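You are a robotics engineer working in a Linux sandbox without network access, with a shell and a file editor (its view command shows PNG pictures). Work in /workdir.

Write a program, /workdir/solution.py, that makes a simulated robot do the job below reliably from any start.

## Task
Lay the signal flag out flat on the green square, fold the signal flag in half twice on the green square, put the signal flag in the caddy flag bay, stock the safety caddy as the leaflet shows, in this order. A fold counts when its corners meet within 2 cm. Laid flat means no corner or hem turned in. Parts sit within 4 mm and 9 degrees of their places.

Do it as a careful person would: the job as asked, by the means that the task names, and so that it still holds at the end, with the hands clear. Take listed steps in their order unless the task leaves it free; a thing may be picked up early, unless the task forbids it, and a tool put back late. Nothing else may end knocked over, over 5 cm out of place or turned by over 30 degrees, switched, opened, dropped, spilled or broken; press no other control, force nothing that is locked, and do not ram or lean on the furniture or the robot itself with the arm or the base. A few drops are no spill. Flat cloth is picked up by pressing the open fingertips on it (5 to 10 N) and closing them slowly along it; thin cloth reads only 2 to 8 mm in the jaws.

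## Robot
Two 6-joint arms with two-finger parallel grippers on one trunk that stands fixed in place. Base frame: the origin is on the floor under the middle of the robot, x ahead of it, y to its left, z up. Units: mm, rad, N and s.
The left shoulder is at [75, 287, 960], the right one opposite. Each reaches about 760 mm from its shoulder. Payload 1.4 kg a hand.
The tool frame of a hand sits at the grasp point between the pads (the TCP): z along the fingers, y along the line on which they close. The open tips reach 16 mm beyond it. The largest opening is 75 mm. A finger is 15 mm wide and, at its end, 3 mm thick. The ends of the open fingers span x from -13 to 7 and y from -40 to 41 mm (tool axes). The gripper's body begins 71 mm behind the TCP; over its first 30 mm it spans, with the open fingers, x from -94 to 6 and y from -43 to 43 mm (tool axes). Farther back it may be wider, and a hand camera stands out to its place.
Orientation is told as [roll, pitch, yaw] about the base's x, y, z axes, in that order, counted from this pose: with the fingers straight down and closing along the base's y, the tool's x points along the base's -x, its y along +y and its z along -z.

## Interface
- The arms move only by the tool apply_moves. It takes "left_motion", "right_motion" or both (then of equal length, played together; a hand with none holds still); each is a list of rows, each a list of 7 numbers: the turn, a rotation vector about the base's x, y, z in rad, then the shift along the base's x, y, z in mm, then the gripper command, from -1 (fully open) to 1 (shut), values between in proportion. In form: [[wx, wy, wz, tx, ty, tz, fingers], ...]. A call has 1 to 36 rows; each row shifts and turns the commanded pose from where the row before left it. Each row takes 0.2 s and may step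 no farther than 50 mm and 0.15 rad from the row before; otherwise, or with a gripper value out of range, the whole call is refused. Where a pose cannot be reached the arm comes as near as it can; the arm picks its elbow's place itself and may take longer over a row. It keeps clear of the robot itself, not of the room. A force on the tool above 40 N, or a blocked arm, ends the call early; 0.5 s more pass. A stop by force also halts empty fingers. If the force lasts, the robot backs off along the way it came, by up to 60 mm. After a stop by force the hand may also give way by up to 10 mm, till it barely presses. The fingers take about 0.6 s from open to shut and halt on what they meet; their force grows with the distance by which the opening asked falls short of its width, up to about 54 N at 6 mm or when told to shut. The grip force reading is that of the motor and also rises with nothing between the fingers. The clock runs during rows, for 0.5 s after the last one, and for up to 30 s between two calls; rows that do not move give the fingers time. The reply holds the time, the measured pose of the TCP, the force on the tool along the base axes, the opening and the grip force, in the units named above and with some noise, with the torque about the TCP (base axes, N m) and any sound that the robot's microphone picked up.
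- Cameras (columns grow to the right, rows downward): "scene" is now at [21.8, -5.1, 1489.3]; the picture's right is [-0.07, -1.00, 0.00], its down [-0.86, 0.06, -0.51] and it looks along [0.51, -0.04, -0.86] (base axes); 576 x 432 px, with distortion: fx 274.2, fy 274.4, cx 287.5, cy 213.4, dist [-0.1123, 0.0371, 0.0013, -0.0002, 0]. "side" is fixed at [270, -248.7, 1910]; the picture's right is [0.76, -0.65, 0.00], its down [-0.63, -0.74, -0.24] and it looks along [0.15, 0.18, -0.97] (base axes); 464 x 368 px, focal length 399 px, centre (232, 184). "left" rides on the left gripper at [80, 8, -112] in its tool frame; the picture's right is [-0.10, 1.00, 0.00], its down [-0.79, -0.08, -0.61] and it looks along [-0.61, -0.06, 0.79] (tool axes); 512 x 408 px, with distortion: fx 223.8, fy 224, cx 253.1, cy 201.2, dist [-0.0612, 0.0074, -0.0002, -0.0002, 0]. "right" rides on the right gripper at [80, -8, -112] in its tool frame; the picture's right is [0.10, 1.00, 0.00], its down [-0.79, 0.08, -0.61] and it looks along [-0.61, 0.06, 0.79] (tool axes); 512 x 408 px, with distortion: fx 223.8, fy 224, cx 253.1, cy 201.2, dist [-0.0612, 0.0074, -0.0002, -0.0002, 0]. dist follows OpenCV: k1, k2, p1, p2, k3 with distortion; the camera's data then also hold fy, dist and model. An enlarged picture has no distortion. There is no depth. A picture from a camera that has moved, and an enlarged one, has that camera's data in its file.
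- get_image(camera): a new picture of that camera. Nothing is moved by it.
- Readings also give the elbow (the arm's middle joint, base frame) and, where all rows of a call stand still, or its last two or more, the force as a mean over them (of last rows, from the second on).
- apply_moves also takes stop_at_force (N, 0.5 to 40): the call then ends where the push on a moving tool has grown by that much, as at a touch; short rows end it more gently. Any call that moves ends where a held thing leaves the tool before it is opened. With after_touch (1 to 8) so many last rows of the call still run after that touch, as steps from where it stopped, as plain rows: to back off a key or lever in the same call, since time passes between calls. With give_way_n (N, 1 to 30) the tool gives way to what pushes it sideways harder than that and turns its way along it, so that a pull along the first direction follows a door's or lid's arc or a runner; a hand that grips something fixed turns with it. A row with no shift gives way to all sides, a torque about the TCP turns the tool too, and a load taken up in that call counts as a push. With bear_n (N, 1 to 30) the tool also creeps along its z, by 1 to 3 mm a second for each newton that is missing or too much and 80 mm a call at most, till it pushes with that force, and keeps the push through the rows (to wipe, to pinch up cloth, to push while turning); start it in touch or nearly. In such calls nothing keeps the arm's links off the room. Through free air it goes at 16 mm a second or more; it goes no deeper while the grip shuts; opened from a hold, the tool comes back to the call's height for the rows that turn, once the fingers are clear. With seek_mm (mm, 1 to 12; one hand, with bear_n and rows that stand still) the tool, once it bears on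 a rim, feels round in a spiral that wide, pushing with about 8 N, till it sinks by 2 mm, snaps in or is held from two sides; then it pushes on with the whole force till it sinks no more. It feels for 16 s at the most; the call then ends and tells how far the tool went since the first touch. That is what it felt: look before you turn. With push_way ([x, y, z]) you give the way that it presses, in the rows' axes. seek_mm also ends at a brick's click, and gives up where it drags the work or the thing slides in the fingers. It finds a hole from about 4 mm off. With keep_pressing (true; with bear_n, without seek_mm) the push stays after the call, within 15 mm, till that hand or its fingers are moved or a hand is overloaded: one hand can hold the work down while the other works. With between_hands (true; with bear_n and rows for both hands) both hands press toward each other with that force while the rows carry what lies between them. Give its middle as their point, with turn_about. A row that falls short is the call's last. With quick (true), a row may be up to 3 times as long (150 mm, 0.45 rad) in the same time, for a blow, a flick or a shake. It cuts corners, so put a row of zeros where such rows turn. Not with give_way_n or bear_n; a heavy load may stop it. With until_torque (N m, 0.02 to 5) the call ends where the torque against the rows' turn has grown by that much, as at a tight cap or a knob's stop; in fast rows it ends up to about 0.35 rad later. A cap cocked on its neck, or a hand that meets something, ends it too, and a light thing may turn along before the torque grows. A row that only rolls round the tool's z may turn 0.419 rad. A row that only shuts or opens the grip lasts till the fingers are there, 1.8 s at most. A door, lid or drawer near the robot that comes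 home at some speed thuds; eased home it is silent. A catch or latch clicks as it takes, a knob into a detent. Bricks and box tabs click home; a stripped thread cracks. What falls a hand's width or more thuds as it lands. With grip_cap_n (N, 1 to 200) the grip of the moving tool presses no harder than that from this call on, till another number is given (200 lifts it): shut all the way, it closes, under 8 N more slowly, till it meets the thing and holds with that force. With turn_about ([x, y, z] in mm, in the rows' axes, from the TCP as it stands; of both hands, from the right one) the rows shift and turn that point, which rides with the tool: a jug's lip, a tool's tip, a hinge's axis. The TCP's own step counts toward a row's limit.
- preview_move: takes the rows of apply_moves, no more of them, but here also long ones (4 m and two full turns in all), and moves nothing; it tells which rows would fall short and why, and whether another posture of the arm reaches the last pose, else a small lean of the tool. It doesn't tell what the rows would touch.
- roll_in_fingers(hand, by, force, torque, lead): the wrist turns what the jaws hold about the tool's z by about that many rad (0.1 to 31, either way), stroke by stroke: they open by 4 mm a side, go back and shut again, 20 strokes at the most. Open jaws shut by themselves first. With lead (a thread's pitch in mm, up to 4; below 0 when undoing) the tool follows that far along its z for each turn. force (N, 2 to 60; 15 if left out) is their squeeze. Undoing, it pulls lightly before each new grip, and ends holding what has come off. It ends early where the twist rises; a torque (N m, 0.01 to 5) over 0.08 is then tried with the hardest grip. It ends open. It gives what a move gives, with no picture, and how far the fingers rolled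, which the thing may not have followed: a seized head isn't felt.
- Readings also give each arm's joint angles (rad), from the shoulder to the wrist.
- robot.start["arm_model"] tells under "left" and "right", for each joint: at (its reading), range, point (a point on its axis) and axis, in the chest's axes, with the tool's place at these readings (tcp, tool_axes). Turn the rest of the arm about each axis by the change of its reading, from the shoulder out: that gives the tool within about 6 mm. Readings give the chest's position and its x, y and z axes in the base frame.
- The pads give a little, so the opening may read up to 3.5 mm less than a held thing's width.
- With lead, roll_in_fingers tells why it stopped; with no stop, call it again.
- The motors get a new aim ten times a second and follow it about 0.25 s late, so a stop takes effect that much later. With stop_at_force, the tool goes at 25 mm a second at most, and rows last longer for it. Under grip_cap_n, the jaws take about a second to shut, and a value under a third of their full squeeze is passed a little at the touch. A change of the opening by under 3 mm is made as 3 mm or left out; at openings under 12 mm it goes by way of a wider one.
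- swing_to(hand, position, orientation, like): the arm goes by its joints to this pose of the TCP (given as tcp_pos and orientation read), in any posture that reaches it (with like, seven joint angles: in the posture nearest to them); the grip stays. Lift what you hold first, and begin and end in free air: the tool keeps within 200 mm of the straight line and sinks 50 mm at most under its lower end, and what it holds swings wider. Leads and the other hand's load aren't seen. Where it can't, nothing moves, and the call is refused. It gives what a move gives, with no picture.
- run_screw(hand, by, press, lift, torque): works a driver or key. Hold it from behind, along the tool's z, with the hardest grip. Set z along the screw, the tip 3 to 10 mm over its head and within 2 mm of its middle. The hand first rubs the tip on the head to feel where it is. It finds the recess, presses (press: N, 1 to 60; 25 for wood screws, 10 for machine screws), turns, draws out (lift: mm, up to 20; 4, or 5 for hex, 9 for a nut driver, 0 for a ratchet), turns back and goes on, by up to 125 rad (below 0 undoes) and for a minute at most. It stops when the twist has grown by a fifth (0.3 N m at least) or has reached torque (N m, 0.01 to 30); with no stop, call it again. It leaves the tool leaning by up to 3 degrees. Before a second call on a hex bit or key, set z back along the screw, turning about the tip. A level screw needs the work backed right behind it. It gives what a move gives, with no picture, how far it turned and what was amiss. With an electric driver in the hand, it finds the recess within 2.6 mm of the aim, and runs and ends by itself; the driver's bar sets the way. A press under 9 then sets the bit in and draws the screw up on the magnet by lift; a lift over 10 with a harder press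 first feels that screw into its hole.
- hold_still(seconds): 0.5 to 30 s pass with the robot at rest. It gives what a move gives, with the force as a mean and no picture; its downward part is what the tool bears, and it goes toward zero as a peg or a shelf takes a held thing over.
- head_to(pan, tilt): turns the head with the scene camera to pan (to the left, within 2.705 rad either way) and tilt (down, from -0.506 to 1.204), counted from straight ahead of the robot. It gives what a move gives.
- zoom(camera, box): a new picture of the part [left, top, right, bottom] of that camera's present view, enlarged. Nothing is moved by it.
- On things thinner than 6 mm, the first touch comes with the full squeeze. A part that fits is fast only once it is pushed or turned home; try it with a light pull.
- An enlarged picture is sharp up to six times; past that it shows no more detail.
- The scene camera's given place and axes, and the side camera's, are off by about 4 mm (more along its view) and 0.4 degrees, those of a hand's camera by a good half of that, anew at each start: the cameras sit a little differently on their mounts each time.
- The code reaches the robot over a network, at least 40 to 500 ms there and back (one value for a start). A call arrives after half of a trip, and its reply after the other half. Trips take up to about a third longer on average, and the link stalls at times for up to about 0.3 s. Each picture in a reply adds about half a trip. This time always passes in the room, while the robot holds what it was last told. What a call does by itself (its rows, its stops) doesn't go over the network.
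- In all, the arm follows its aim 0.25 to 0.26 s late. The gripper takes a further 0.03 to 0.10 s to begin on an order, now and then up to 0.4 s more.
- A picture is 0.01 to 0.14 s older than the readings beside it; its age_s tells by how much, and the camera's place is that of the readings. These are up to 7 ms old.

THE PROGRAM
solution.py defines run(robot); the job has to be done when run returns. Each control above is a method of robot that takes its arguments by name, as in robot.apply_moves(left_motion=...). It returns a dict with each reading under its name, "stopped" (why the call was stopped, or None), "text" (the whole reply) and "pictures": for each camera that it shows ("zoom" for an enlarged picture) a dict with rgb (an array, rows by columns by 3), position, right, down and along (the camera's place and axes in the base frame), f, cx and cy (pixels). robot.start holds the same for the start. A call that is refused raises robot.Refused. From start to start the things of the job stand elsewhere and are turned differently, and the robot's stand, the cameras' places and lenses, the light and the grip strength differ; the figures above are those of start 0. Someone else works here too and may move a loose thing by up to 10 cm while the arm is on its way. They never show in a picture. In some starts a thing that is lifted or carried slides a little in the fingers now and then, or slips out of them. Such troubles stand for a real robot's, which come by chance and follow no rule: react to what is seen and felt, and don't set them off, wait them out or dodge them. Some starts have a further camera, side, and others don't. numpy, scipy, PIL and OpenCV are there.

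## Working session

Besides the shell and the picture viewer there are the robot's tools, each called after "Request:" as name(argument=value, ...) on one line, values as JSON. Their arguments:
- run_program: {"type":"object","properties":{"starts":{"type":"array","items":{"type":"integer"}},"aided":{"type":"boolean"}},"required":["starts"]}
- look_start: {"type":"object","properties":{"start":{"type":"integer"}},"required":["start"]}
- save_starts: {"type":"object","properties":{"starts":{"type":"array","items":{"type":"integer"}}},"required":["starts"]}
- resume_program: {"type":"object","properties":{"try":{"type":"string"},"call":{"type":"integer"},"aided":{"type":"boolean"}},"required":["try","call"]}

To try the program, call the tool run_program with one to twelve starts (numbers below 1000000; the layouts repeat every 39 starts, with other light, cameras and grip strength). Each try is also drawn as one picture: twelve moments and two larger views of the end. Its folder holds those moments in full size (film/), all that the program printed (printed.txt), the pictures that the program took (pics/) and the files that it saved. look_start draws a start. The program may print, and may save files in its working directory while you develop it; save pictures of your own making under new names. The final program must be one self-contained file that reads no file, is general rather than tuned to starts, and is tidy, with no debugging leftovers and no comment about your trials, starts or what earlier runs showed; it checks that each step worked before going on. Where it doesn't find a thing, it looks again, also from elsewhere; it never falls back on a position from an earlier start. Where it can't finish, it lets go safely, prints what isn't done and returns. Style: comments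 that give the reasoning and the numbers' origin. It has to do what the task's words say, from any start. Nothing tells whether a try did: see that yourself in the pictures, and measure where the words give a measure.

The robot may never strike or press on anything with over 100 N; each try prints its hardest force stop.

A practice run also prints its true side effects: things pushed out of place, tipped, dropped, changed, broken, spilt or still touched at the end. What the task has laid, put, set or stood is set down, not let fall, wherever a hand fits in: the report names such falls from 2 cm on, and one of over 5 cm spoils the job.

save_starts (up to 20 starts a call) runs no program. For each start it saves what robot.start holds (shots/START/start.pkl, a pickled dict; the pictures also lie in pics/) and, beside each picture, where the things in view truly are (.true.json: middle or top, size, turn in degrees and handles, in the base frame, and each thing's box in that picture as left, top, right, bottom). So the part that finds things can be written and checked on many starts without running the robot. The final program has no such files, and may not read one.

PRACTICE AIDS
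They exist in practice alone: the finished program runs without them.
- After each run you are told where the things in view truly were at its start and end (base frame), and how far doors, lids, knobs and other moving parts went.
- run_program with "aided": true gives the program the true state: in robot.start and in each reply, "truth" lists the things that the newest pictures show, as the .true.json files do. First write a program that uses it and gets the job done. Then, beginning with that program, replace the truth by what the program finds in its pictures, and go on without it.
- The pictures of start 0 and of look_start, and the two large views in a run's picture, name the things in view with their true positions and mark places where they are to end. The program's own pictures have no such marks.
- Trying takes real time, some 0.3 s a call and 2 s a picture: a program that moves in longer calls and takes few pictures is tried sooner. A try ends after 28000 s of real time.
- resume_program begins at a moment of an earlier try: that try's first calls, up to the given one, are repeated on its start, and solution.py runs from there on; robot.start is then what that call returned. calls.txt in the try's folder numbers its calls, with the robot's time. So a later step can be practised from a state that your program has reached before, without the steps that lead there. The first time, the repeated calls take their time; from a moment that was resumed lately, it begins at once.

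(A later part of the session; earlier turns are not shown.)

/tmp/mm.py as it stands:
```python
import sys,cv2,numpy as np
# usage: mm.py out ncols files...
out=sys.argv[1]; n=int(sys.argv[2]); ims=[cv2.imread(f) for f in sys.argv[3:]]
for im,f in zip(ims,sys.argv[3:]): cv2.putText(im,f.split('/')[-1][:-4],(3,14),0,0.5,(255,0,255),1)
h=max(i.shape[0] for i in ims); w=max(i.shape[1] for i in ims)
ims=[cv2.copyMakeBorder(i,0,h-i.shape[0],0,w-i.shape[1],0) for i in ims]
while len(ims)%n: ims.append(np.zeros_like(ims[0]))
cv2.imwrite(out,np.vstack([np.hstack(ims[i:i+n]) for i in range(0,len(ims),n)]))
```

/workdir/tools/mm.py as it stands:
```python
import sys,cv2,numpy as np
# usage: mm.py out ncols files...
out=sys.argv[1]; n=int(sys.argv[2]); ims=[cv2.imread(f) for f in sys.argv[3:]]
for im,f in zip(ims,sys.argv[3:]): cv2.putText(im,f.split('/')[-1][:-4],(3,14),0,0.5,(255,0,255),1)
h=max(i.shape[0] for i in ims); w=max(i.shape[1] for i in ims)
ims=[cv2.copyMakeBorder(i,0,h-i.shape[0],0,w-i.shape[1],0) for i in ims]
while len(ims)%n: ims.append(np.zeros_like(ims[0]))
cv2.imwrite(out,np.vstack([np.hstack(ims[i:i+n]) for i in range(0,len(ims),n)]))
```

View /workdir/v/m.png

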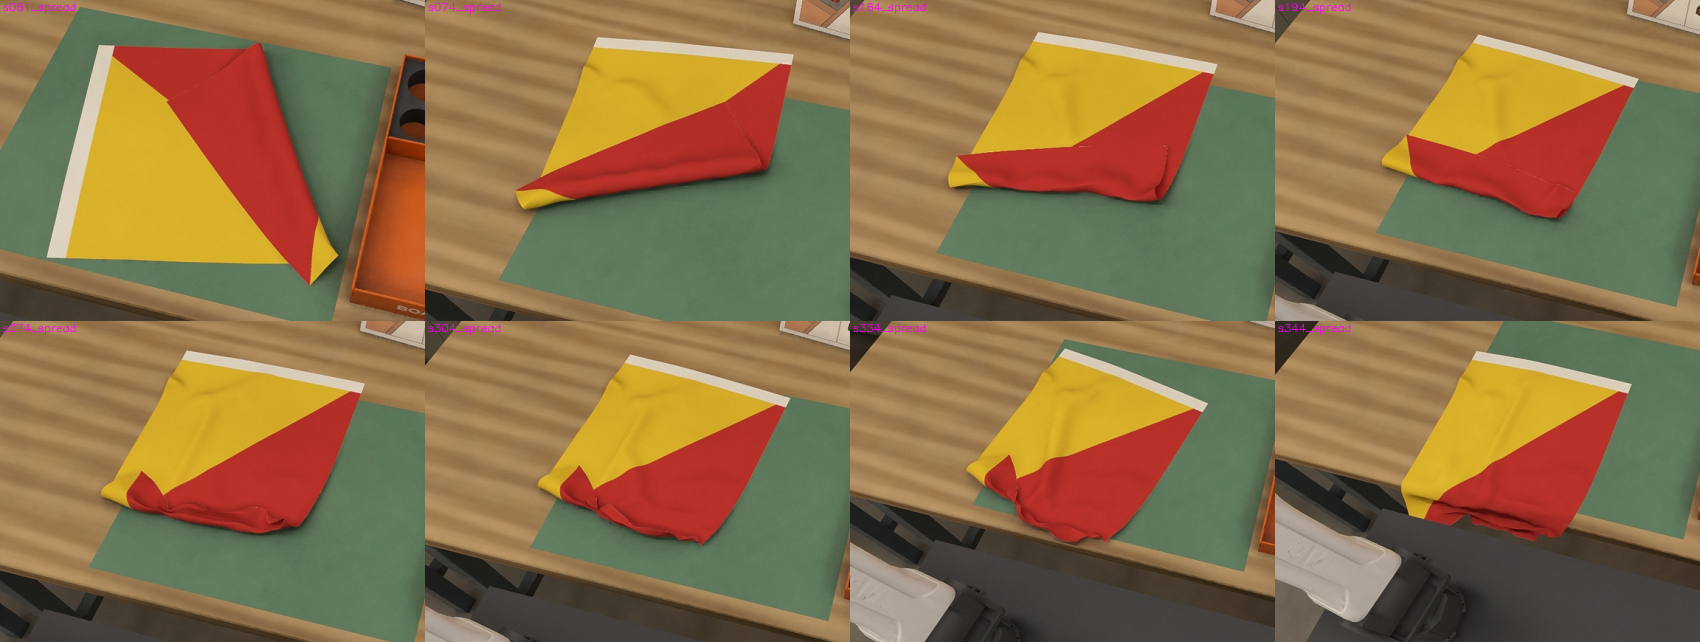

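```bash
cd /workdir; ls dev | tr '\n' ' '; echo; ls runs | tr '\n' ' ' | cut -c1-2500; echo; for i in $(ls dev/e*.py | sed 's/.*\/e//; s/.py//' | sort -n | head -66); do echo "--e$i: $(grep -v '^def run' dev/e$i.py | head -c 230 | tr '\n' ' ' | tr -s ' ')"; done
```

```text
base.py cam0.py cloth.py devhead.py e1.py e10.py e100.py e101.py e102.py e103.py e11.py e12.py e13.py e14.py e15.py e16.py e17.py e18.py e19.py e2.py e20.py e21.py e22.py e23.py e24.py e25.py e26.py e27.py e28.py e29.py e3.py e30.py e31.py e32.py e33.py e34.py e35.py e36.py e37.py e38.py e39.py e4.py e40.py e41.py e42.py e43.py e44.py e45.py e46.py e47.py e48.py e49.py e5.py e50.py e51.py e52.py e53.py e54.py e55.py e56.py e57.py e58.py e59.py e6.py e60.py e61.py e62.py e63.py e64.py e65.py e66.py e67.py e68.py e69.py e7.py e70.py e71.py e72.py e73.py e74.py e75.py e76.py e77.py e78.py e79.py e8.py e80.py e81.py e82.py e83.py e84.py e85.py e86.py e87.py e88.py e89.py e9.py e90.py e91.py e92.py e93.py e94.py e95.py e96.py e97.py e98.py e99.py k1.py kin0.py lay.py n.py off.py pnp0.py 
003_start0 004_start0 005_start0 006_start0 006_start16 007_start0 007_start16 008_start0 009_start0 010_start0 011_start0 012_start0 013_start0 014_start0 015_start0 016_start0 017_start0 018_start0 019_start0 020_start0 021_start0 022_start0 023_start0 024_start0 025_start0 026_start0 027_start0 028_start0 029_start0 030_start0 031_start0 032_start0 033_start0 034_start0 035_start0 036_start0 037_start0 038_start0 039_start0 040_start0 041_start0 042_start0 043_start0 044_start0 045_start0 046_start0 047_start0 048_start0 049_start0 050_start0 051_start0 052_start0 053_start0 054_start0 055_start0 056_start0 057_start0 058_start0 059_start0 060_start0 061_start0 062_start0 063_start0 064_start0 065_start0 066_start0 067_start0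 068_start0 069_start0 070_start0 071_start0 072_start0 073_start0 074_start0 075_start0 076_start0 077_start0 078_start0 079_start0 080_start0 081_start0 082_start0 083_start0 084_start0 085_start0 086_start0 087_start0 088_start0 089_start0 090_start0 091_start0 092_start0 093_start0 094_start0 095_start0 096_start0 097_start0 098_start0 099_start0 100_start0 101_start0 102_start0 103_start0 104_start0 105_start0 106_start0 107_start0 108_start0 109_start0 110_start0 111_start0 112_start1 112_start2 112_start3 112_start4 112_start5 112_start6 113_start0 114_start0 115_start2 116_start0 116_start1 116_start10 116_start11 116_start2 116_start3 116_start4 116_start5 116_start6 116_start7 116_start8 116_start9 

--e1:  S={'r':robot.start}; log=[] t0=time.time() def show(tag,h,p,R): r=S['r']; q,Q=pose(r,h) print(tag,'t',r['clock'],'real %.0f'%(time.time()-t0),'dp',q-p,'dR',np.degrees(lg(Q@R.T)),'F',r[h+'_wrist_force'],
--e2:  import os print(os.getcwd(),os.path.exists('/workdir/dev/base.py')) h='left'; S={'r':robot.start}; S['p'],S['R']=pose(robot.start,h) def show(tag): r=S['r']; q,Q=pose(r,h) print('%-6s'%tag,'t',r['cl
--e3:  b=Bench(robot); L,R=b.left,b.right b.park(L); b.park(R); b.survey() LOG(b.head_error[3:],np.degrees(b.head_error[:3]),b.square,b.caddy) G=lambda x,y:placed(b.square,(x,y)); C=lambda x,y:placed(b.caddy,(x,y)) b.
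--e4:  b=start_up(robot); L=b.left; snap_sq(b,'start'); mark(b) A,B,C,D=world(b,ROBOT.truth['signal flag']['own_corners']) e=unit(B-C); n=np.array([e[1],-e[0]]); n*=np.sign(n@(C-A)); n*=-1 if n[1]>0 else 1 LOG(e,n) xy
--e5:  b=start_up(robot); L=b.left; v=snap_sq(b,'start'); mark(b) A,B,C,D=world(b,ROBOT.truth['signal flag']['own_corners']); LOG(A,B,C,D) v=snap_at(b,at_height(B,0),'B',70); snap_side(b,at_height(B,0),'Bs',70) p=Plan(v,B
--e6:  b=restore(robot,'009_start0',38); L,R=b.left,b.right; snap_sq(b,'start') A,B,C,D=corners(b); u=unit(D-A); v=np.array([u[1],-u[0]]) pa=A+16*u+42*v; pb=B+13*u RL=level_axes(L,pa,heading(v)); RR=level_axes(R,pb,headin
--e7:  b=restore(robot,'009_start0',38); L,R=b.left,b.right; snap_sq(b,'start') A,B,C,D=corners(b); u=unit(D-A); v=np.array([u[1],-u[0]]) xy=A+16*u+45*v; RL=level_axes(L,xy,heading(v)); arm=L over(arm,xy,RL,62) p=tcp_
--e8:  b=restore(robot,'012_start0',64); L,R=b.left,b.right G=lambda x,y,h:at_height(placed(b.square,(x,y)),h) box=[G(50,230,0),G(200,-230,380),G(200,230,380),G(50,-230,0)] for k in range(2): L.rest(1.5); snap(b,b
--e9:  b=restore(robot,'012_start0',73); L,R=b.left,b.right; snap_sq(b,'start') A,B,C,D=corners(b); e=unit(B-D) p=D+45*e; press(b,L,p,level_axes(L,p,L.azimuth(p)+math.pi/2),30,7,keep_pressing=True) p=B-70*e; press(b,R,p,l
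--e10:  b=restore(robot,'009_start0',38); L,R=b.left,b.right; snap_sq(b,'start') A,B,C,D=corners(b); u=unit(D-A); v=np.array([u[1],-u[0]]) f=unit(B-C); g=np.array([-f[1],f[0]]); d=unit(f+g); LOG(d) xy=C+d*34; RL=level_axes
--e11:  b=restore(robot,'015_start0',N); L,R=b.left,b.right; arm=L snap_tips(b,arm,'down') for o in (32,16,0): arm.fingers(o,rows=3,rest=0 if o else 2); LOG('shut',o,tip_of(arm),arm.force,arm.gap); snap_tips(b,arm,'o%d
--e12:  b=restore(robot,'009_start0',38); L,R=b.left,b.right; snap_sq(b,'start') A,B,C,D=corners(b); u=unit(D-A); v=np.array([u[1],-u[0]]) pa=(A+D)/2+40*v-10*u RL=level_axes(L,pa,heading(v)) if not pinch(b,L,pa,RL,open
--e13:  b=restore(robot,'009_start0',38); L,R=b.left,b.right; snap_sq(b,'start'); arm=L A,B,C,D=corners(b); u=unit(D-A); v=np.array([u[1],-u[0]]) xy=A+16*u+19*v; RL=level_axes(L,xy,heading(v)) press(b,L,xy,RL,50,6); snap_t
--e14:  b=restore(robot,'009_start0',38); L,R=b.left,b.right; snap_sq(b,'start'); arm=L A,B,C,D=corners(b); u=unit(D-A); v=np.array([u[1],-u[0]]) f=unit(B-C); g=np.array([-f[1],f[0]]); d=unit(f+g) xy=C+d*6; RL=level_axes(L
--e15:  b=restore(robot,'009_start0',38); L,R=b.left,b.right; snap_sq(b,'start'); arm=L A,B,C,D=corners(b); u=unit(D-A); v=np.array([u[1],-u[0]]) c=(A+D)/2+v*140; G=lambda x,y:placed(b.square,(x,y)) y0=math.pi/2; turnby=-m
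--e16: def stroke(b,holder,at,wiper,a,e,opening=40,force=2,tag='',hold_open=40): d=unit(e-a); cl=heading(d)+math.pi/2 press(b,holder,at,level_axes(holder,at,cl,prefer=.35),hold_open,9,keep_pressing=True) far=max((a,e),key=lam
--e17:  b=restore(robot,'009_start0',38); L,R=b.left,b.right; snap_sq(b,'start'); arm=L A,B,C,D=corners(b); u=unit(D-A); v=np.array([u[1],-u[0]]) # one-sided closing at corner A along the diagonal, both tips on cloth; no squee
--e18:  b=restore(robot,'009_start0',38); L,R=b.left,b.right; snap_sq(b,'start') A,B,C,D=corners(b); M=B+[12,-8] peek(b,R,M,math.radians(22),'mouth22',h=35); peek(b,R,M,math.radians(0),'mouth0',h=35); peek(b,R,M,math.radians(-
--e19:  b=restore(robot,'009_start0',38); L,R=b.left,b.right; snap_sq(b,'start') for k in range(3): A,B,C,D=corners(b); f=unit(B-C); g=np.array([-f[1],f[0]]) spread(b,L,C+f*35-g*8,g,force=4); b.park(L); snap_sq(b,'
--e20:  b=restore(robot,'009_start0',38); L,R=b.left,b.right; snap_sq(b,'start'); arm=L A,B,C,D=corners(b); f=unit(B-C); d=np.array([-f[1],f[0]]); anchor=C+f*35-d*8 xy=anchor+d*11.5; R=level_axes(arm,xy,heading(d)) press(b
--e21:  b=restore(robot,'009_start0',38); L,R=b.left,b.right; snap_sq(b,'start') A,B,C,D=corners(b); u=unit(D-A); v=np.array([u[1],-u[0]]) e=toward(math.radians(-40)); ok=scoop(b,R,B+[0,2]+e*25,math.radians(50)); snap_at(b,at_
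--e22: def prev(arm,way): aim,op=arm.aim,arm.opening rows=arm.rows([arm.calibration.reading(*w) for w in way],[30]*len(way)); arm.aim,arm.opening=aim,op return ROBOT.preview_move(**{arm.side+'_motion':rows}) b=restore(rob
--e23:  b=restore(robot,'009_start0',38); L,R=b.left,b.right; snap_sq(b,'start') A,B,C,D=corners(b); u=unit(D-A); v=np.array([u[1],-u[0]]) d=unit(u+v); pa=A+13*d; RL=level_axes(L,pa,heading(d)+math.pi/2) if not pinch(b,L,p
--e24:  b=restore(robot,'009_start0',38); L,R=b.left,b.right; snap_sq(b,'start') P0,P1=world(b,[[355,7],[647,133]]); f=unit(P1-P0); n=np.array([f[1],-f[0]]) m=P0+f*225 hover_stroke(b,L,m-n*65,m+n*55,11,pics=4); b.park(L); 
--e25:  b=restore(robot,'009_start0',38); L,R=b.left,b.right; snap_sq(b,'start'); G=Gp(b) A,B,C,D,u,v=flag_axes(b) pa=A+30*u+14*v; pe=A+30*u+212*v RL=level_axes(L,pa,heading(u)); RR=tool_axes(heading(u)-math.pi/2+math.pi*0
--e26:  b=restore(robot,'009_start0',38); L,R=b.left,b.right; snap_sq(b,'start'); G=Gp(b) A,B,C,D,u,v=flag_axes(b) da=unit(u+v); pa=A+13*da; pb=B+13*u RL=level_axes(L,pa,heading(da)+math.pi/2); RR=level_axes(R,pb,heading(v
--e27: def shake(b,steps): ps={a:[] for a in (b.left,b.right)} for a in ps: ps[a]=[(a.aim[0]+np.array(s,float),a.aim[1]) for s in steps] s=play({a:(ps[a],[0]*len(steps)) for a in ps},quick=True); LOG('shake',s,b.left.
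--e28:  b=restore(robot,'009_start0',38); L,R=b.left,b.right; snap_sq(b,'start'); G=Gp(b) A,B,C,D,u,v=flag_axes(b) drag(b,L,A+120*u+10*v,G(-180+120,200,0)[:2],heading(u),0.) aside(b,L); snap_sq(b,'moved'); mark(b) for 
--e29:  b=restore(robot,'009_start0',38); L,R=b.left,b.right; snap_sq(b,'start'); G=Gp(b) A,B,C,D,u,v=flag_axes(b) pr=A+14*u+240*v; RR=way_axes(R,[pr],heading(v)) press(b,R,pr,RR,0,2); mark(b) da=unit(u+v); pa=A+13*da;
--e30:  b=restore(robot,'012_start0',73); L,R=b.left,b.right; snap_sq(b,'start'); G=Gp(b) A,B,C,D=corners(b); u=unit(D-A); v=unit(C-D) dc=unit(-u-v); dd=unit(-u+v) pc=C+26*dc; RR=way_axes(R,[pc],heading(dc),slack=.12) 
--e31:  b=restore(robot,'012_start0',73); L,R=b.left,b.right; snap_sq(b,'start'); G=Gp(b) def S(tag,*a): stretch(b,*a); snap_sq(b,tag); mark(b) S('y1',(335,352),(348,100),(0,50),(0,-50)) S('y2',(400,375),(400,75),(0,45),(0
--e32:  b=restore(robot,'009_start0',38); L,R=b.left,b.right; snap_sq(b,'start'); G=Gp(b) C,e1,e2=flap_axes(b) nudge(b,L,C-9*e1+14*e2,e1,o0=20,o1=48); up(L); snap_hand(b,L,'after'); mark(b) peek(b,L,C+60*e1,heading(e2),'pe
--e33:  b=restore(robot,'009_start0',38); L,R=b.left,b.right; snap_sq(b,'start'); G=Gp(b) C,e1,e2=flap_axes(b) nudge(b,L,C-22*e1+12*e2,e1,o0=12,o1=48,roll=.7,force=8); up(L); snap_hand(b,L,'after'); mark(b) peek(b,L,C+60*e
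--e34: def fold_line(b): c=world(b,ROBOT.truth['signal flag']['corners']); A,B,C,D,u,v=flag_axes(b) # the fold is the mirror line between C and its unfolded place Cu=D+381*v; n=unit(Cu-C); return (C+Cu)/2,n,length(Cu-C)/2 
--e35:  b=restore(robot,'009_start0',38); L,R=b.left,b.right; snap_sq(b,'start'); G=Gp(b) f0=np.array([355.,7]); t=toward(math.radians(23)); n=toward(math.radians(-67)) for k,(s,adv,h) in enumerate(((60,0,15),(70,5,14),(120,5,
--e36:  b=restore(robot,'009_start0',38); L,R=b.left,b.right; snap_sq(b,'start'); G=Gp(b) C,e1,e2=flap_axes(b); a=C+110*e1-14*e2 R0=way_axes(L,[a],heading(e1)); press(b,L,a,R0,75,4); snap_hand(b,L,'down') for k,(by,ang,ste
--e37:  b=restore(robot,'009_start0',38); L,R=b.left,b.right; G=Gp(b) wide=lambda tag: snap(b,[G(-190,560,0),G(190,-230,0),G(190,560,0),G(-190,-230,0)],tag) wide('start'); A,B,C,D,u,v=flag_axes(b); a=(A+D)/2+20*v; e=a+[0,300] 
--e38:  b=restore(robot,'009_start0',38); L,R=b.left,b.right; snap_sq(b,'start'); G=Gp(b) A,B,C,D,u,v=flag_axes(b); a=C+20*v R0=way_axes(L,[a],heading(v),slack=.15); press(b,L,a,R0,75,5); snap_tips(b,L,'down'); mark(b) for
--e39:  b=restore(robot,'045_start0',52); L,R=b.left,b.right; G=Gp(b) T=lambda: LOG(L.tip,L.gap,ROBOT.truth['signal flag']['own_corners'],ROBOT.truth['signal flag']['top_z']) p0,R0=L.aim L.play([(p0+[0,0,z],R0) for z in (2
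--e40:  b=restore(robot,'048_start0',47); L,R=b.left,b.right; G=Gp(b) L.shift([0,0,25],step=8,rest=1); L.resume_from_reading(); snap_sq(b,'start'); mark(b) A,B,C,D,u,v=flag_axes(b); a=C+24*v; goal=D+381*v R0=way_axes(L,[a]
--e41:  b=restore(robot,'049_start0',49); L,R=b.left,b.right; G=Gp(b); snap_sq(b,'start') for k,(o0,clear,o1) in enumerate(((50,5,20),(62,5,20),(62,14,18),(75,8,20),(44,4,14))): A,B,C,D,u,v=flag_axes(b); a=C+(o0/2-clear)*v
--e42:  b=restore(robot,'009_start0',38); L,R=b.left,b.right; G=Gp(b); snap_sq(b,'start') A,B,C,D,u,v=flag_axes(b); _,e1,e2=flap_axes(b) a=A+175*u+14*v; RL=turn(np.r_[u,0]*math.radians(-12))@way_axes(L,[a],0,slack=.15) if Fals
--e43:  b=restore(robot,'047_start0',64); L,R=b.left,b.right; G=Gp(b) L.shift([0,0,-20],step=6,rest=1); snap_hand(b,L,'low'); L.fingers(40,rows=4); snap_hand(b,L,'open'); TT(L); up(L); aside(b,L); snap_sq(b,'released'); mark(b) 
--e44:  b=restore(robot,'009_start0',38); L,R=b.left,b.right; G=Gp(b); snap_sq(b,'start') A,B,C,D,u,v=flag_axes(b); a=A+150*u+140*v R0=tool_axes(L.azimuth(a),0,math.radians(-50)); press(b,L,a,R0,75,6) for k,(by,ang) in enu
--e45:  b=restore(robot,'053_start0',52); L,R=b.left,b.right; G=Gp(b); snap_sq(b,'start') A,B,C,D,u,v=flag_axes(b); ba,bd=unit(u+v),unit(v-u) pa,pd=A+31*ba,D+31*bd RR=way_axes(R,[pa],heading(ba)); RL=way_axes(L,[pd],headin
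--e46:  b=restore(robot,'054_start0',88); L,R=b.left,b.right; G=Gp(b); snap_sq(b,'start') for k,(i,j,want) in enumerate(((2,1,305),(2,0,470),(3,1,480),(3,0,305),(2,0,488))): P=sides(b); m=P.mean(0); d=unit(P[i]-P[j]); more
--e47:  b=restore(robot,'040_start0',73); L,R=b.left,b.right; G=Gp(b); snap_sq(b,'start') A,B,C,D,u,v=flag_axes(b); move_flag(b,L,A+150*u+110*v,np.array([-25,110]),0,math.pi/2); aside(b,L); snap_sq(b,'moved'); mark(b) for k in
--e48:  b=restore(robot,'056_start0',133); L,R=b.left,b.right; G=Gp(b); snap_sq(b,'start') for k in range(7): A,B,C,D,u,v=flag_axes(b); s=(150,220,80,150,220,80,150)[k] wB,wC=(381+(B-A)@v)/2-10,(381+(C-A)@v)/2-10; 
--e49:  b=restore(robot,'057_start0',192); L,R=b.left,b.right; G=Gp(b); snap_sq(b,'start') for k,(s,h) in enumerate(((40,0),(265,0),(150,0),(40,-1),(265,-1),(150,-1),(90,-1.5),(215,-1.5))): A,B,C,D,u,v=flag_axes(b) 
--e50:  b=restore(robot,'057_start0',192); L,R=b.left,b.right; G=Gp(b); snap_sq(b,'start') A,B,C,D,u,v=flag_axes(b); hd=heading(u); Rr=tool_axes(hd,math.radians(42),math.pi/2); LOG(joint_angles('left',*L.calibration.reading(tcp_fo
--e51:  b=restore(robot,'060_start0',203); L,R=b.left,b.right; G=Gp(b) snap_at(b,at_height([500,400],0),'start',r=200) A,B,C,D,u,v=flag_axes(b); hd=heading(u) e=B+53*v Rk=hook_in(b,L,e,hd,h=0); snap_hand(b,L,'in'); TT(
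--e52:  b=restore(robot,'057_start0',192); L,R=b.left,b.right; G=Gp(b); snap_sq(b,'start') A,B,C,D,u,v=flag_axes(b); hd=heading(u); wB=(B-A)@v move_flag(b,L,A+150*u+150*v,np.array([-35,-30]),0,math.pi/2); snap_sq(b,'moved'); m
--e53:  b=restore(robot,'009_start0',38); L,R=b.left,b.right; G=Gp(b); snap_sq(b,'start'); FL(b) A,B,C,D,u,v=flag_axes(b) move_flag(b,L,A+130*u+110*v,np.array([-25,130]),0,math.pi/2); aside(b,L); snap_sq(b,'moved'); FL(b); mar
--e54:  b=restore(robot,'009_start0',38); L,R=b.left,b.right; G=Gp(b); snap_sq(b,'start') A,B,C,D,u,v=flag_axes(b); xe=G(0,0,0)[0]-217; a=A+150*u+165*v twist(b,L,a,np.array([xe+190,370.]),wrap(math.pi-heading(v)),heading(u),pa
--e55:  b=restore(robot,'053_start0',52); L,R=b.left,b.right; G=Gp(b); snap_sq(b,'start') A,B,C,D,u,v=flag_axes(b) pa,pd=A+14*u+30*v,D-14*u+30*v RR=way_axes(R,[pa],heading(v)); RL=way_axes(L,[pd],heading(v)) down2(b,{R
--e56:  b=restore(robot,'057_start0',192); L,R=b.left,b.right; G=Gp(b); snap_sq(b,'start') for roll in (2,1,0): A,B,C,D,u,v=flag_axes(b); f=(B+C)/2 plough(b,L,f-26*v,v,roll); mark(b,'sp'); off(L); snap_sq(b,'after'
--e57:  b=restore(robot,'009_start0',38); L,R=b.left,b.right; G=Gp(b); snap_sq(b,'start'); xe=G(0,0,0)[0]-217 c,r=mass(b); tow(b,L,np.array([xe+290,230])-c,0,tag='m'); mark(b,'moved') n=fold_line(b)[2]; tow(b,L,[-50,205],wrap(
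--e58:  b=restore(robot,'069_start0',65); L,R=b.left,b.right; G=Gp(b); snap_w(b,'start'); xe=G(0,0,0)[0]-217 c,r=mass(b); a=np.array([c[0]+70,c[1]-10]); R0=tool_axes(L.azimuth(a)+.15) pose=lambda x,z:L.leaned(tcp_for(np.r_[x,a
--e59:  b=restore(robot,'070_start0',78); L,R=b.left,b.right; G=Gp(b); snap_w(b,'start',c=(400,380)); xe=G(0,0,0)[0]-217 A,B,C,D=corners(b); d=unit((A+D)/2-(B+C)/2); LOG(d,L.tip) d=np.array([1.,-.1]) p0,R0=L.aimed; t0=(p0+
--e60:  b=restore(robot,'070_start0',78); L,R=b.left,b.right; G=Gp(b); xe=G(0,0,0)[0]-217 off(L); snap_w(b,'lifted',c=(400,380)) a=np.array([435.,405]); R0=tool_axes(L.azimuth(a)) press(b,L,a,R0,0,3) slide(b,L,[1,-.15]
--e61:  b=restore(robot,'069_start0',65); L,R=b.left,b.right; G=Gp(b); snap_w(b,'start'); xe=G(0,0,0)[0]-217 near,far,n,dep,ang,l=fold_line(b); c,r=mass(b); xf=(near[0]+far[0])/2; LOG(near,far,c) tow(b,L,[xe-20-xf,0],0,ahead=2
--e62:  b=restore(robot,'057_start0',192); L,R=b.left,b.right; G=Gp(b); snap_sq(b,'start'); xe=G(0,0,0)[0]-217; FL(b) c,r=mass(b); tow(b,L,np.array([xe+290,230])-c,0,tag='m'); mark(b,'moved') n=fold_line(b)[2]; tow(b,L,[-50,17
--e63:  b=restore(robot,'074_start0',246); L,R=b.left,b.right; G=Gp(b); snap_w(b,'start',c=(480,380)); xe=G(0,0,0)[0]-217 goal=G(-15,-10,0)[:2] c,r=mass(b); u=flag_axes(b)[4]; tow(b,L,goal-c,-heading(u),parts=2); aside(b,L); s
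--e64:  b=restore(robot,'075_start0',260); L,R=b.left,b.right; G=Gp(b); snap_f(b,'start') A,B,C,D,u,v=flag_axes(b); o=44 pl=A+(o/2+8)*u+16*v; pr=B+(o/2+8)*u-16*v ax={L:tool_axes(-math.pi/2+heading(u)),R:tool_axes(math.pi/2
--e65:  b=restore(robot,'075_start0',260); L,R=b.left,b.right; G=Gp(b); snap_f(b,'start') A,B,C,D,u,v=flag_axes(b); o=44 pl=(A+D)/2+20*v; pr=(B+C)/2-20*v ax={L:tool_axes(-math.pi/2+heading(u)),R:tool_axes(math.pi/2+heading
--e66:  b=restore(robot,'075_start0',260); L,R=b.left,b.right; G=Gp(b); snap_f(b,'start') A,B,C,D,u,v=flag_axes(b); o=62 pl=(A+D)/2+22*v; pr=(B+C)/2-22*v ax={L:tool_axes(-math.pi/2+heading(u)),R:way_axes(R,[pr],heading(u))
```

```bash
cd /workdir; ls runs/016_start0 runs/016_start0/film | head -40; for r in $(seq -f %03g 8 74); do echo "$r: $(ls runs/${r}_start0/s[0-9]*.png 2>/dev/null | sed 's/.*\/s[0-9]*_//; s/.png//' | tr '\n' ' ' | cut -c1-130)"; done
```

```text
runs/016_start0:
calls.txt
film
film.png
log.txt
pics
printed.txt
s050_down.png
s052_o32.png
s054_o16.png
s056_o0.png
s058_up.png
s059_up.png
solution.py
state_59.pkl
trace.txt

runs/016_start0/film:
00_69s.png
01_76s.png
02_76s.png
03_81s.png
04_81s.png
05_87s.png
06_87s.png
07_92s.png
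08_92s.png
09_97s.png
10_97s.png
11_98s.png
008: start down shut up up k0.25 k0.5 k0.75 k1 open end 
009: start B Bs plan 
010: start down shut up down shut up held a hang half laid open end 
011: start near down o45 o28 o14 o6 o0 up up up 
012: start down shut up down shut up held a hang half laid open end 
013: t0 t1 z40 x45 r in in 
014: start b0 b b b one a0 a a a two 
015: start down 
016: down o32 o16 o0 up up 
017: start h80 h160 h220 h270 h310 h240 h130 h50 
018: start down o38 o26 o14 o6 o0 up opened end 
019: start down o38 o22 o10 o30 o45 o58 up end C 
020: start moved turned turned turned end 
021: start y0 y1 y2 y yy0 yy1 yy2 yy x0 x1 x2 x 
022: start down o42 o24 o9 up open later A end 
023: start mouth22 mouth0 mouth-30 mouth55 fly far B Bs 
024: start down spread k0 down spread k1 down spread k2 
025: start down o34 o48 o62 o75 
026: start down in shut up B 
027: 
028: down shut up over open up A end 
029: st st st st one st st two 
030: st st st st one st st two 
031: down shut up 
032: start one held a hang half laid end 
033: 0 5s 5s taut shx 3s shz end 
034: start moved down spread k0 down spread k1 k2 k3 k4 
035: start held p0 p1 p2 p3 p4 pulled end 
036: start down shut up down shut up held a hang half laid end 
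037: start y1 y2 y3 x1 x2 end 
038: start down spread after peek end 
039: start down spread after peek end 
040: start k0 k1 k2 k3 k4 
041: start k0 k1 k2 k3 k4 
042: start down k0 k1 k2 k3 k4 k5 end 
043: 
044: start down pulled end 
045: start down g55 g38 up1 up2 end 
046: a b c k0 k1 k2 k3 
047: a c k0 k1 k2 k3 
048: start moved down arch wedged 
049: start down arch wedged 
050: arch0 up0 undone0 arch1 up1 undone1 arch2 up2 undone2 arch3 up3 undone3 arch4 up4 undone4 
051: down k0 k1 k2 k3 end 
052: low open released down k0 k1 k2 end 
053: k0 k1 k2 end 
054: A D hang half laid opened opened end 
055: k0 k1 k2 k3 k4 end 
056: moved k0 k1 k2 k3 k4 k5 end 
057: k0 k1 k2 k3 k4 k5 k6 end 
058: start k0 k1 k2 k3 k4 k5 k6 k7 end 
059: start down in shut t0 t1 t2 t3 t4 end 
060: start moved down in shut t0 t1 t2 t3 t4 end 
061: start start in t0 t1 t2 t3 t4 t5 end 
062: start in t0 t1 t2 t3 t4 t5 end 
063: start 
064: start moved down t0 t1 t2 t3 t4 up end 
065: start moved k0 k1 k2 k3 k4 k5 end 
066: start r0 r1 r2 turned p0 p1 p2 p3 b0 b1 b2 b3 end 
067: start shut A D hang half laid opened end 
068: start sp sp after sp sp after sp sp after end 
069: start m0 r0 r1 r2 turned 
070: start p0 p1 p2 p3 p4 p5 p6 p7 p8 end 
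071: start p0 p1 p2 p3 p4 p5 end 
072: lifted p0 p1 p2 p3 p4 p5 end 
073: start edge q00 q10 q20 q30 q40 q50 q60 q70 p0 p1 p2 p3 p4 end 
074: start m0 turned edge q00 p0 p1 p2 p3 end 
```

```bash
cd /workdir; cat > tools/mont.sh <<'E'
#!/bin/bash
# montage: ncols files...
cd /workdir; n=$1; shift; python3 tools/mm.py v/m.png $n "$@"; python3 -c "
import cv2
im=cv2.imread('v/m.png'); k=min(1,1700/im.shape[1]); cv2.imwrite('v/m.png',cv2.resize(im,None,fx=k,fy=k,interpolation=cv2.INTER_AREA))"
E
chmod +x tools/mont.sh; cat dev/e6.py dev/e12.py; tools/mont.sh 5 runs/012_start0/s*_{held,a,hang,half,laid,end}.png runs/017_start0/s[0-9]*.png
```

```text
def run(robot):
    b=restore(robot,'009_start0',38); L,R=b.left,b.right; snap_sq(b,'start')
    A,B,C,D=corners(b); u=unit(D-A); v=np.array([u[1],-u[0]])
    pa=A+16*u+42*v; pb=B+13*u
    RL=level_axes(L,pa,heading(v)); RR=level_axes(R,pb,heading(v))
    if not pinch(b,R,pb,RR,opening=44): return
    if not pinch(b,L,pa,RL,opening=60): return
    snap_sq(b,'held'); mark(b)
    G=lambda x,y,h:at_height(placed(b.square,(x,y)),h)
    w=145
    both(b,[G(-100,w-15,120)],[G(-100,-w+10,120)],RL,RR); snap_sq(b,'a')
    both(b,[G(0,w,250),G(140,w,335)],[G(0,-w,250),G(140,-w,335)],RL,RR,rest=5); snap(b,[G(-200,250,0),G(200,-250,400),G(200,250,400),G(-200,-250,0)],'hang'); mark(b)
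    both(b,[G(130,w,270),G(0,w,150)],[G(130,-w,270),G(0,-w,150)],RL,RR,step=20); snap_sq(b,'half')
    both(b,[G(-100,w,40),G(-140,w,8)],[G(-100,-w,40),G(-140,-w,8)],RL,RR,step=15,rest=2); snap_sq(b,'laid'); mark(b)
    play({a:([a.aim]*5,[15,30,45,60,60]) for a in (L,R)}); snap_sq(b,'open')
    b.park(L); b.park(R); snap_sq(b,'end'); mark(b)
def run(robot):
    b=restore(robot,'009_start0',38); L,R=b.left,b.right; snap_sq(b,'start')
    A,B,C,D=corners(b); u=unit(D-A); v=np.array([u[1],-u[0]])
    pa=(A+D)/2+40*v-10*u
    RL=level_axes(L,pa,heading(v))
    if not pinch(b,L,pa,RL,opening=60,pics=False): return
    for s,h in ((20,80),(70,160),(120,220),(170,270),(220,310)):
        L.go(tcp_for(at_height(pa+s*v,h),RL),RL,step=25,rest=1); snap_big(b,'h%d'%h); mark(b)
    for s,h in ((130,240),(30,130),(-40,50),(-70,6)):
        L.go(tcp_for(at_height(pa+s*v,h),RL),RL,step=25,rest=1); snap_big(b,'h%d'%h)
    unpinch(b,L); b.park(L); snap_sq(b,'end'); mark(b)
```

View /workdir/v/m.png

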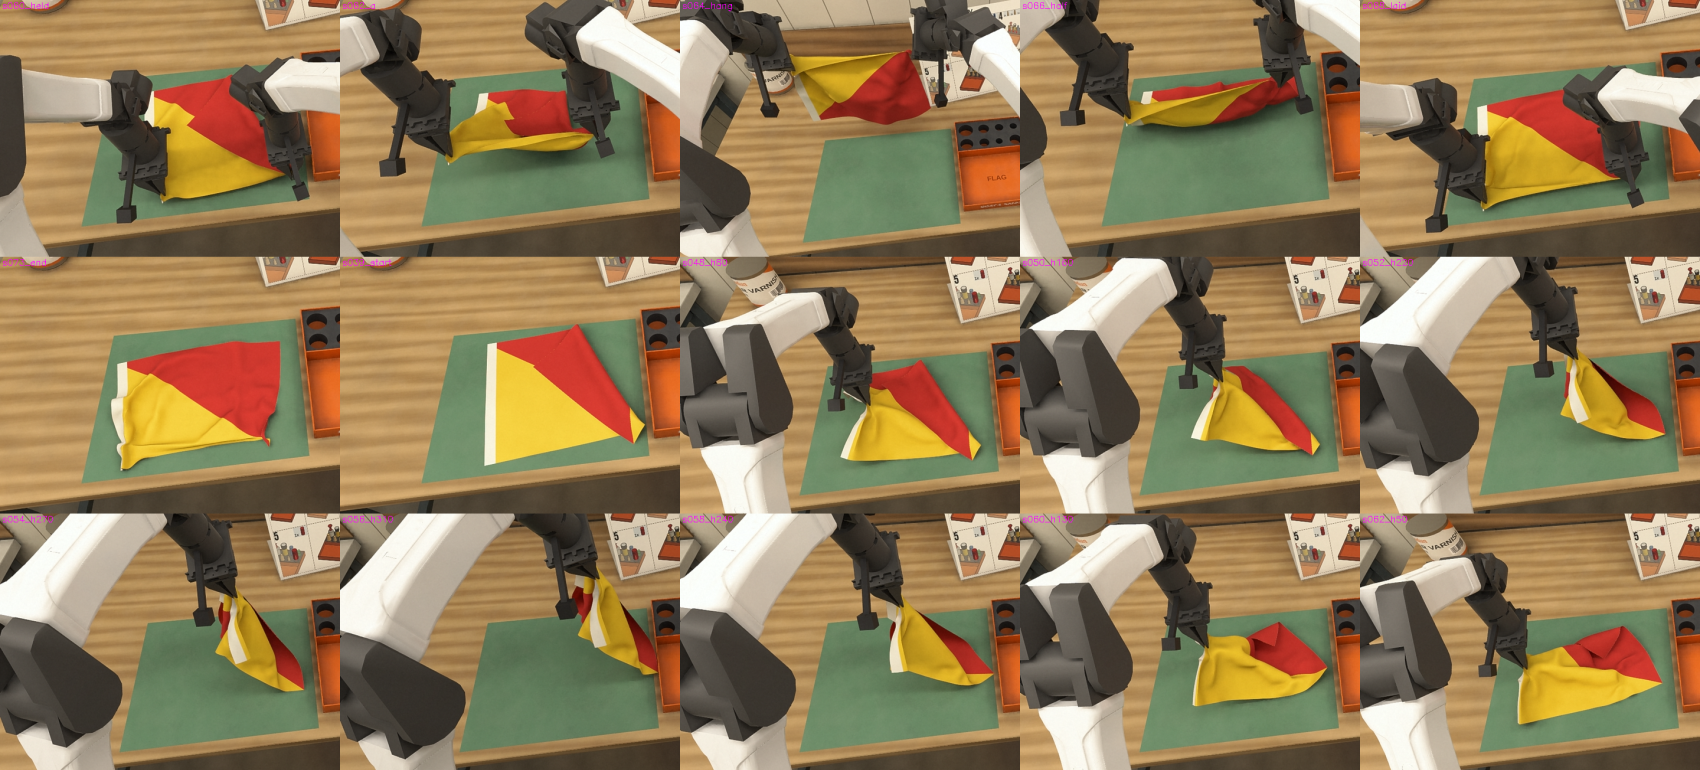

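```bash
cd /workdir; cat dev/e26.py dev/e45.py dev/e55.py; grep -h snap runs/012_start0/log.txt runs/032_start0/log.txt runs/054_start0/log.txt runs/067_start0/log.txt | cut -c1-150; tools/mont.sh 4 runs/012_start0/s*_end.png runs/032_start0/s*_{hang,laid,end}.png runs/054_start0/s*_{hang,half,laid,end}.png runs/067_start0/s*_{hang,half,laid,end}.png
```

```text
def run(robot):
    b=restore(robot,'009_start0',38); L,R=b.left,b.right; snap_sq(b,'start'); G=Gp(b)
    A,B,C,D,u,v=flag_axes(b)
    da=unit(u+v); pa=A+13*da; pb=B+13*u
    RL=level_axes(L,pa,heading(da)+math.pi/2); RR=level_axes(R,pb,heading(v))
    if not pinch(b,R,pb,RR,opening=44,pics=False,up=10): return
    snap_sq(b,'one'); A,B,C,D,u,v=flag_axes(b); pa=A+13*da
    if not pinch(b,L,pa,RL,opening=44,pics=False,up=10): return
    snap_sq(b,'held'); mark(b)
    w=168
    both(b,[G(-130,w-15,120)],[G(-130,-w+10,120)],RL,RR); snap_hang(b,'a')
    both(b,[G(-130,w,250),G(-130,w,350)],[G(-130,-w,250),G(-130,-w,350)],RL,RR,rest=5); snap_hang(b,'hang'); mark(b)
    both(b,[G(-130,w,290),G(-30,w,170)],[G(-130,-w,290),G(-30,-w,170)],RL,RR,step=20); snap_hang(b,'half')
    both(b,[G(80,w,70),G(130,w,15)],[G(80,-w,70),G(130,-w,15)],RL,RR,step=20,rest=2); snap_sq(b,'laid'); mark(b)
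    play({a:([a.aim]*5,[15,30,45,60,60]) for a in (L,R)})
    b.park(L); b.park(R); snap_sq(b,'end'); mark(b)
def run(robot):
    b=restore(robot,'053_start0',52); L,R=b.left,b.right; G=Gp(b); snap_sq(b,'start')
    A,B,C,D,u,v=flag_axes(b); ba,bd=unit(u+v),unit(v-u)
    pa,pd=A+31*ba,D+31*bd
    RR=way_axes(R,[pa],heading(ba)); RL=way_axes(L,[pd],heading(bd))
    if not pinch(b,R,pa,RR,opening=46,force=6,pics=False,up=15): return
    snap_tips(b,R,'A')
    if not pinch(b,L,pd,RL,opening=46,force=6,pics=False,up=15): return
    snap_tips(b,L,'D'); mark(b)
    q=-heading(v); RL=turn([0,0,q])@RL; RR=turn([0,0,q])@RR
    w=132
    both(b,[G(-110,w,80),G(-20,w,220),G(90,w,330),G(130,w,385)],[G(-110,-w,80),G(-20,-w,220),G(90,-w,330),G(130,-w,385)],RL,RR,step=20,rest=5); snap_hang(b,'hang'); mark(b)
    both(b,[G(110,w,290),G(0,w,170)],[G(110,-w,290),G(0,-w,170)],RL,RR,step=15); snap_sq(b,'half')
    both(b,[G(-120,w,45),G(-170,w,8)],[G(-120,-w,45),G(-170,-w,8)],RL,RR,step=10,rest=2); snap_sq(b,'laid'); mark(b)
    unpinch(b,R,50); unpinch(b,L,50)
    aside(b,L); aside(b,R); snap_sq(b,'end'); mark(b)
def run(robot):
    b=restore(robot,'053_start0',52); L,R=b.left,b.right; G=Gp(b); snap_sq(b,'start')
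    A,B,C,D,u,v=flag_axes(b)
    pa,pd=A+14*u+30*v,D-14*u+30*v
    RR=way_axes(R,[pa],heading(v)); RL=way_axes(L,[pd],heading(v))
    down2(b,{R:(pa,RR),L:(pd,RL)},48); mark(b)
    close2(b,(L,R),48,0,slide=24*v); snap_sq(b,'shut')
    shift2(b,{L:[0,0,22],R:[0,0,22]}); L.resume_from_reading(); R.resume_from_reading()
    snap_hand(b,R,'A'); snap_hand(b,L,'D'); mark(b,'held')
    if min(L.gap,R.gap)<.5: return
    q=-heading(v); RL=turn([0,0,q])@RL; RR=turn([0,0,q])@RR
    w=length(L.tip-R.tip)/2-3; LOG('w',w)
    both(b,[G(-90,w,80),G(-20,w,220),G(70,w,330),G(110,w,385)],[G(-90,-w,80),G(-20,-w,220),G(70,-w,330),G(110,-w,385)],RL,RR,step=12,rest=5); snap_hang(b,'hang'); mark(b,'hang')
    both(b,[G(130,w,300),G(30,w,170)],[G(130,-w,300),G(30,-w,170)],RL,RR,step=10); snap_sq(b,'half')
    both(b,[G(-90,w,45),G(-135,w,8)],[G(-90,-w,45),G(-135,-w,8)],RL,RR,step=7,rest=2); snap_sq(b,'laid'); mark(b,'laid')
    shift2(b,{L:[0,0,-8],R:[0,0,-8]}); play({a:([a.aim]*4,[0]*4) for a in (L,R)},bear_n=5,push_way=[0,0,-1])
    close2(b,(L,R),0,50,slide=(-25,0),force=5); snap_sq(b,'opened')
    shift2(b,{L:[0,0,60],R:[0,0,60]},step=10); L.resume_from_reading(); R.resume_from_reading()
    aside(b,L); aside(b,R); snap_sq(b,'end'); mark(b,'end')
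   1 #39 snap start [[326.0, 320.0, 740.0], [334.0, 25.0, 740.0], [550.0, 239.0, 741.0], [629.0, 351.0, 740.0]] 769.0 0.74
  94 #60 snap held [[326.0, 279.0, 757.0], [342.0, 24.0, 764.0], [510.0, 251.0, 741.0], [614.0, 356.0, 740.0]] 776.0 0.64
 105 #62 snap a [[366.0, 340.0, 861.0], [381.0, 74.0, 872.0], [509.0, 289.0, 773.0], [612.0, 368.0, 740.0]] 879.0 0.45
 123 #64 snap hang [[605.0, 355.0, 1054.0], [611.0, 67.0, 1075.0], [668.0, 52.0, 848.0], [642.0, 411.0, 861.0]] 1098.0 0.13
 139 #66 snap half [[440.0, 350.0, 873.0], [479.0, 65.0, 899.0], [633.0, 43.0, 740.0], [622.0, 405.0, 740.0]] 903.0 0.47
 153 #68 snap laid [[322.0, 355.0, 751.0], [339.0, 66.0, 754.0], [600.0, 37.0, 740.0], [579.0, 412.0, 740.0]] 772.0 0.77
 158 #70 snap open [[322.0, 364.0, 740.0], [332.0, 74.0, 746.0], [599.0, 37.0, 740.0], [580.0, 413.0, 740.0]] 774.0 0.78
 164 #73 snap end [[322.0, 364.0, 740.0], [332.0, 74.0, 746.0], [599.0, 37.0, 740.0], [580.0, 413.0, 740.0]] 774.0 0.78
   1 #39 snap start [[326.0, 320.0, 740.0], [334.0, 25.0, 740.0], [550.0, 239.0, 741.0], [629.0, 351.0, 740.0]] 769.0 0.74
  44 #47 snap one [[323.0, 317.0, 740.0], [345.0, 21.0, 751.0], [529.0, 236.0, 741.0], [627.0, 346.0, 740.0]] 771.0 0.72
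  90 #55 snap held [[337.0, 303.0, 761.0], [346.0, 22.0, 753.0], [531.0, 237.0, 741.0], [624.0, 347.0, 740.0]] 771.0 0.71
 100 #57 snap a [[360.0, 364.0, 877.0], [355.0, 53.0, 876.0], [500.0, 263.0, 749.0], [620.0, 356.0, 740.0]] 877.0 0.57
 114 #59 snap hang [[357.0, 378.0, 1108.0], [352.0, 41.0, 1104.0], [431.0, 178.0, 877.0], [399.0, 371.0, 818.0]] 1108.0 0.13
 124 #61 snap half [[457.0, 383.0, 931.0], [447.0, 41.0, 922.0], [481.0, 177.0, 741.0], [389.0, 379.0, 744.0]] 931.0 0.34
 139 #63 snap laid [[602.0, 378.0, 779.0], [603.0, 42.0, 759.0], [519.0, 205.0, 740.0], [444.0, 396.0, 744.0]] 785.0 0.6
 170 #67 snap end [[631.0, 377.0, 788.0], [593.0, 57.0, 753.0], [518.0, 205.0, 740.0], [445.0, 396.0, 744.0]] 788.0 0.62
  92 #53 snap start [[330.0, 117.0, 740.0], [620.0, 54.0, 740.0], [450.0, 305.0, 741.0], [360.0, 403.0, 740.0]] 765.0 0.71
 232 #73 snap hang [[614.0, 83.0, 1110.0], [633.0, 105.0, 815.0], [632.0, 358.0, 837.0], [593.0, 338.0, 1104.0]] 1143.0 0.1
 249 #75 snap half [[480.0, 79.0, 901.0], [620.0, 71.0, 740.0], [612.0, 348.0, 740.0], [460.0, 336.0, 910.0]] 923.0 0.38
 271 #77 snap laid [[310.0, 78.0, 743.0], [608.0, 88.0, 740.0], [597.0, 345.0, 740.0], [291.0, 336.0, 755.0]] 767.0 0.76
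 321 #88 snap end [[297.0, 95.0, 740.0], [604.0, 85.0, 740.0], [604.0, 345.0, 740.0], [292.0, 344.0, 740.0]] 760.0 0.79
 118 #53 snap start [[330,117,740],[620,54,740],[450,305,741],[360,403,740]] 765.0 0.71
 151 #61 snap shut [[375,119,740],[604,54,740],[444,311,741],[399,389,740]] 766.0 0.62
 219 #67 snap hang [[598,84,1106],[646,74,821],[626,347,811],[588,348,1110]] 1138.0 0.13
 249 #69 snap half [[515,77,896],[654,75,746],[615,332,740],[510,343,905]] 931.0 0.38
 282 #71 snap laid [[347,75,744],[650,75,746],[602,339,740],[344,343,744]] 778.0 0.76
 302 #75 snap opened [[307,76,740],[648,75,744],[600,340,740],[305,342,742]] 780.0 0.8
 312 #79 snap end [[314,75,740],[647,76,744],[600,340,740],[309,342,742]] 779.0 0.79
```

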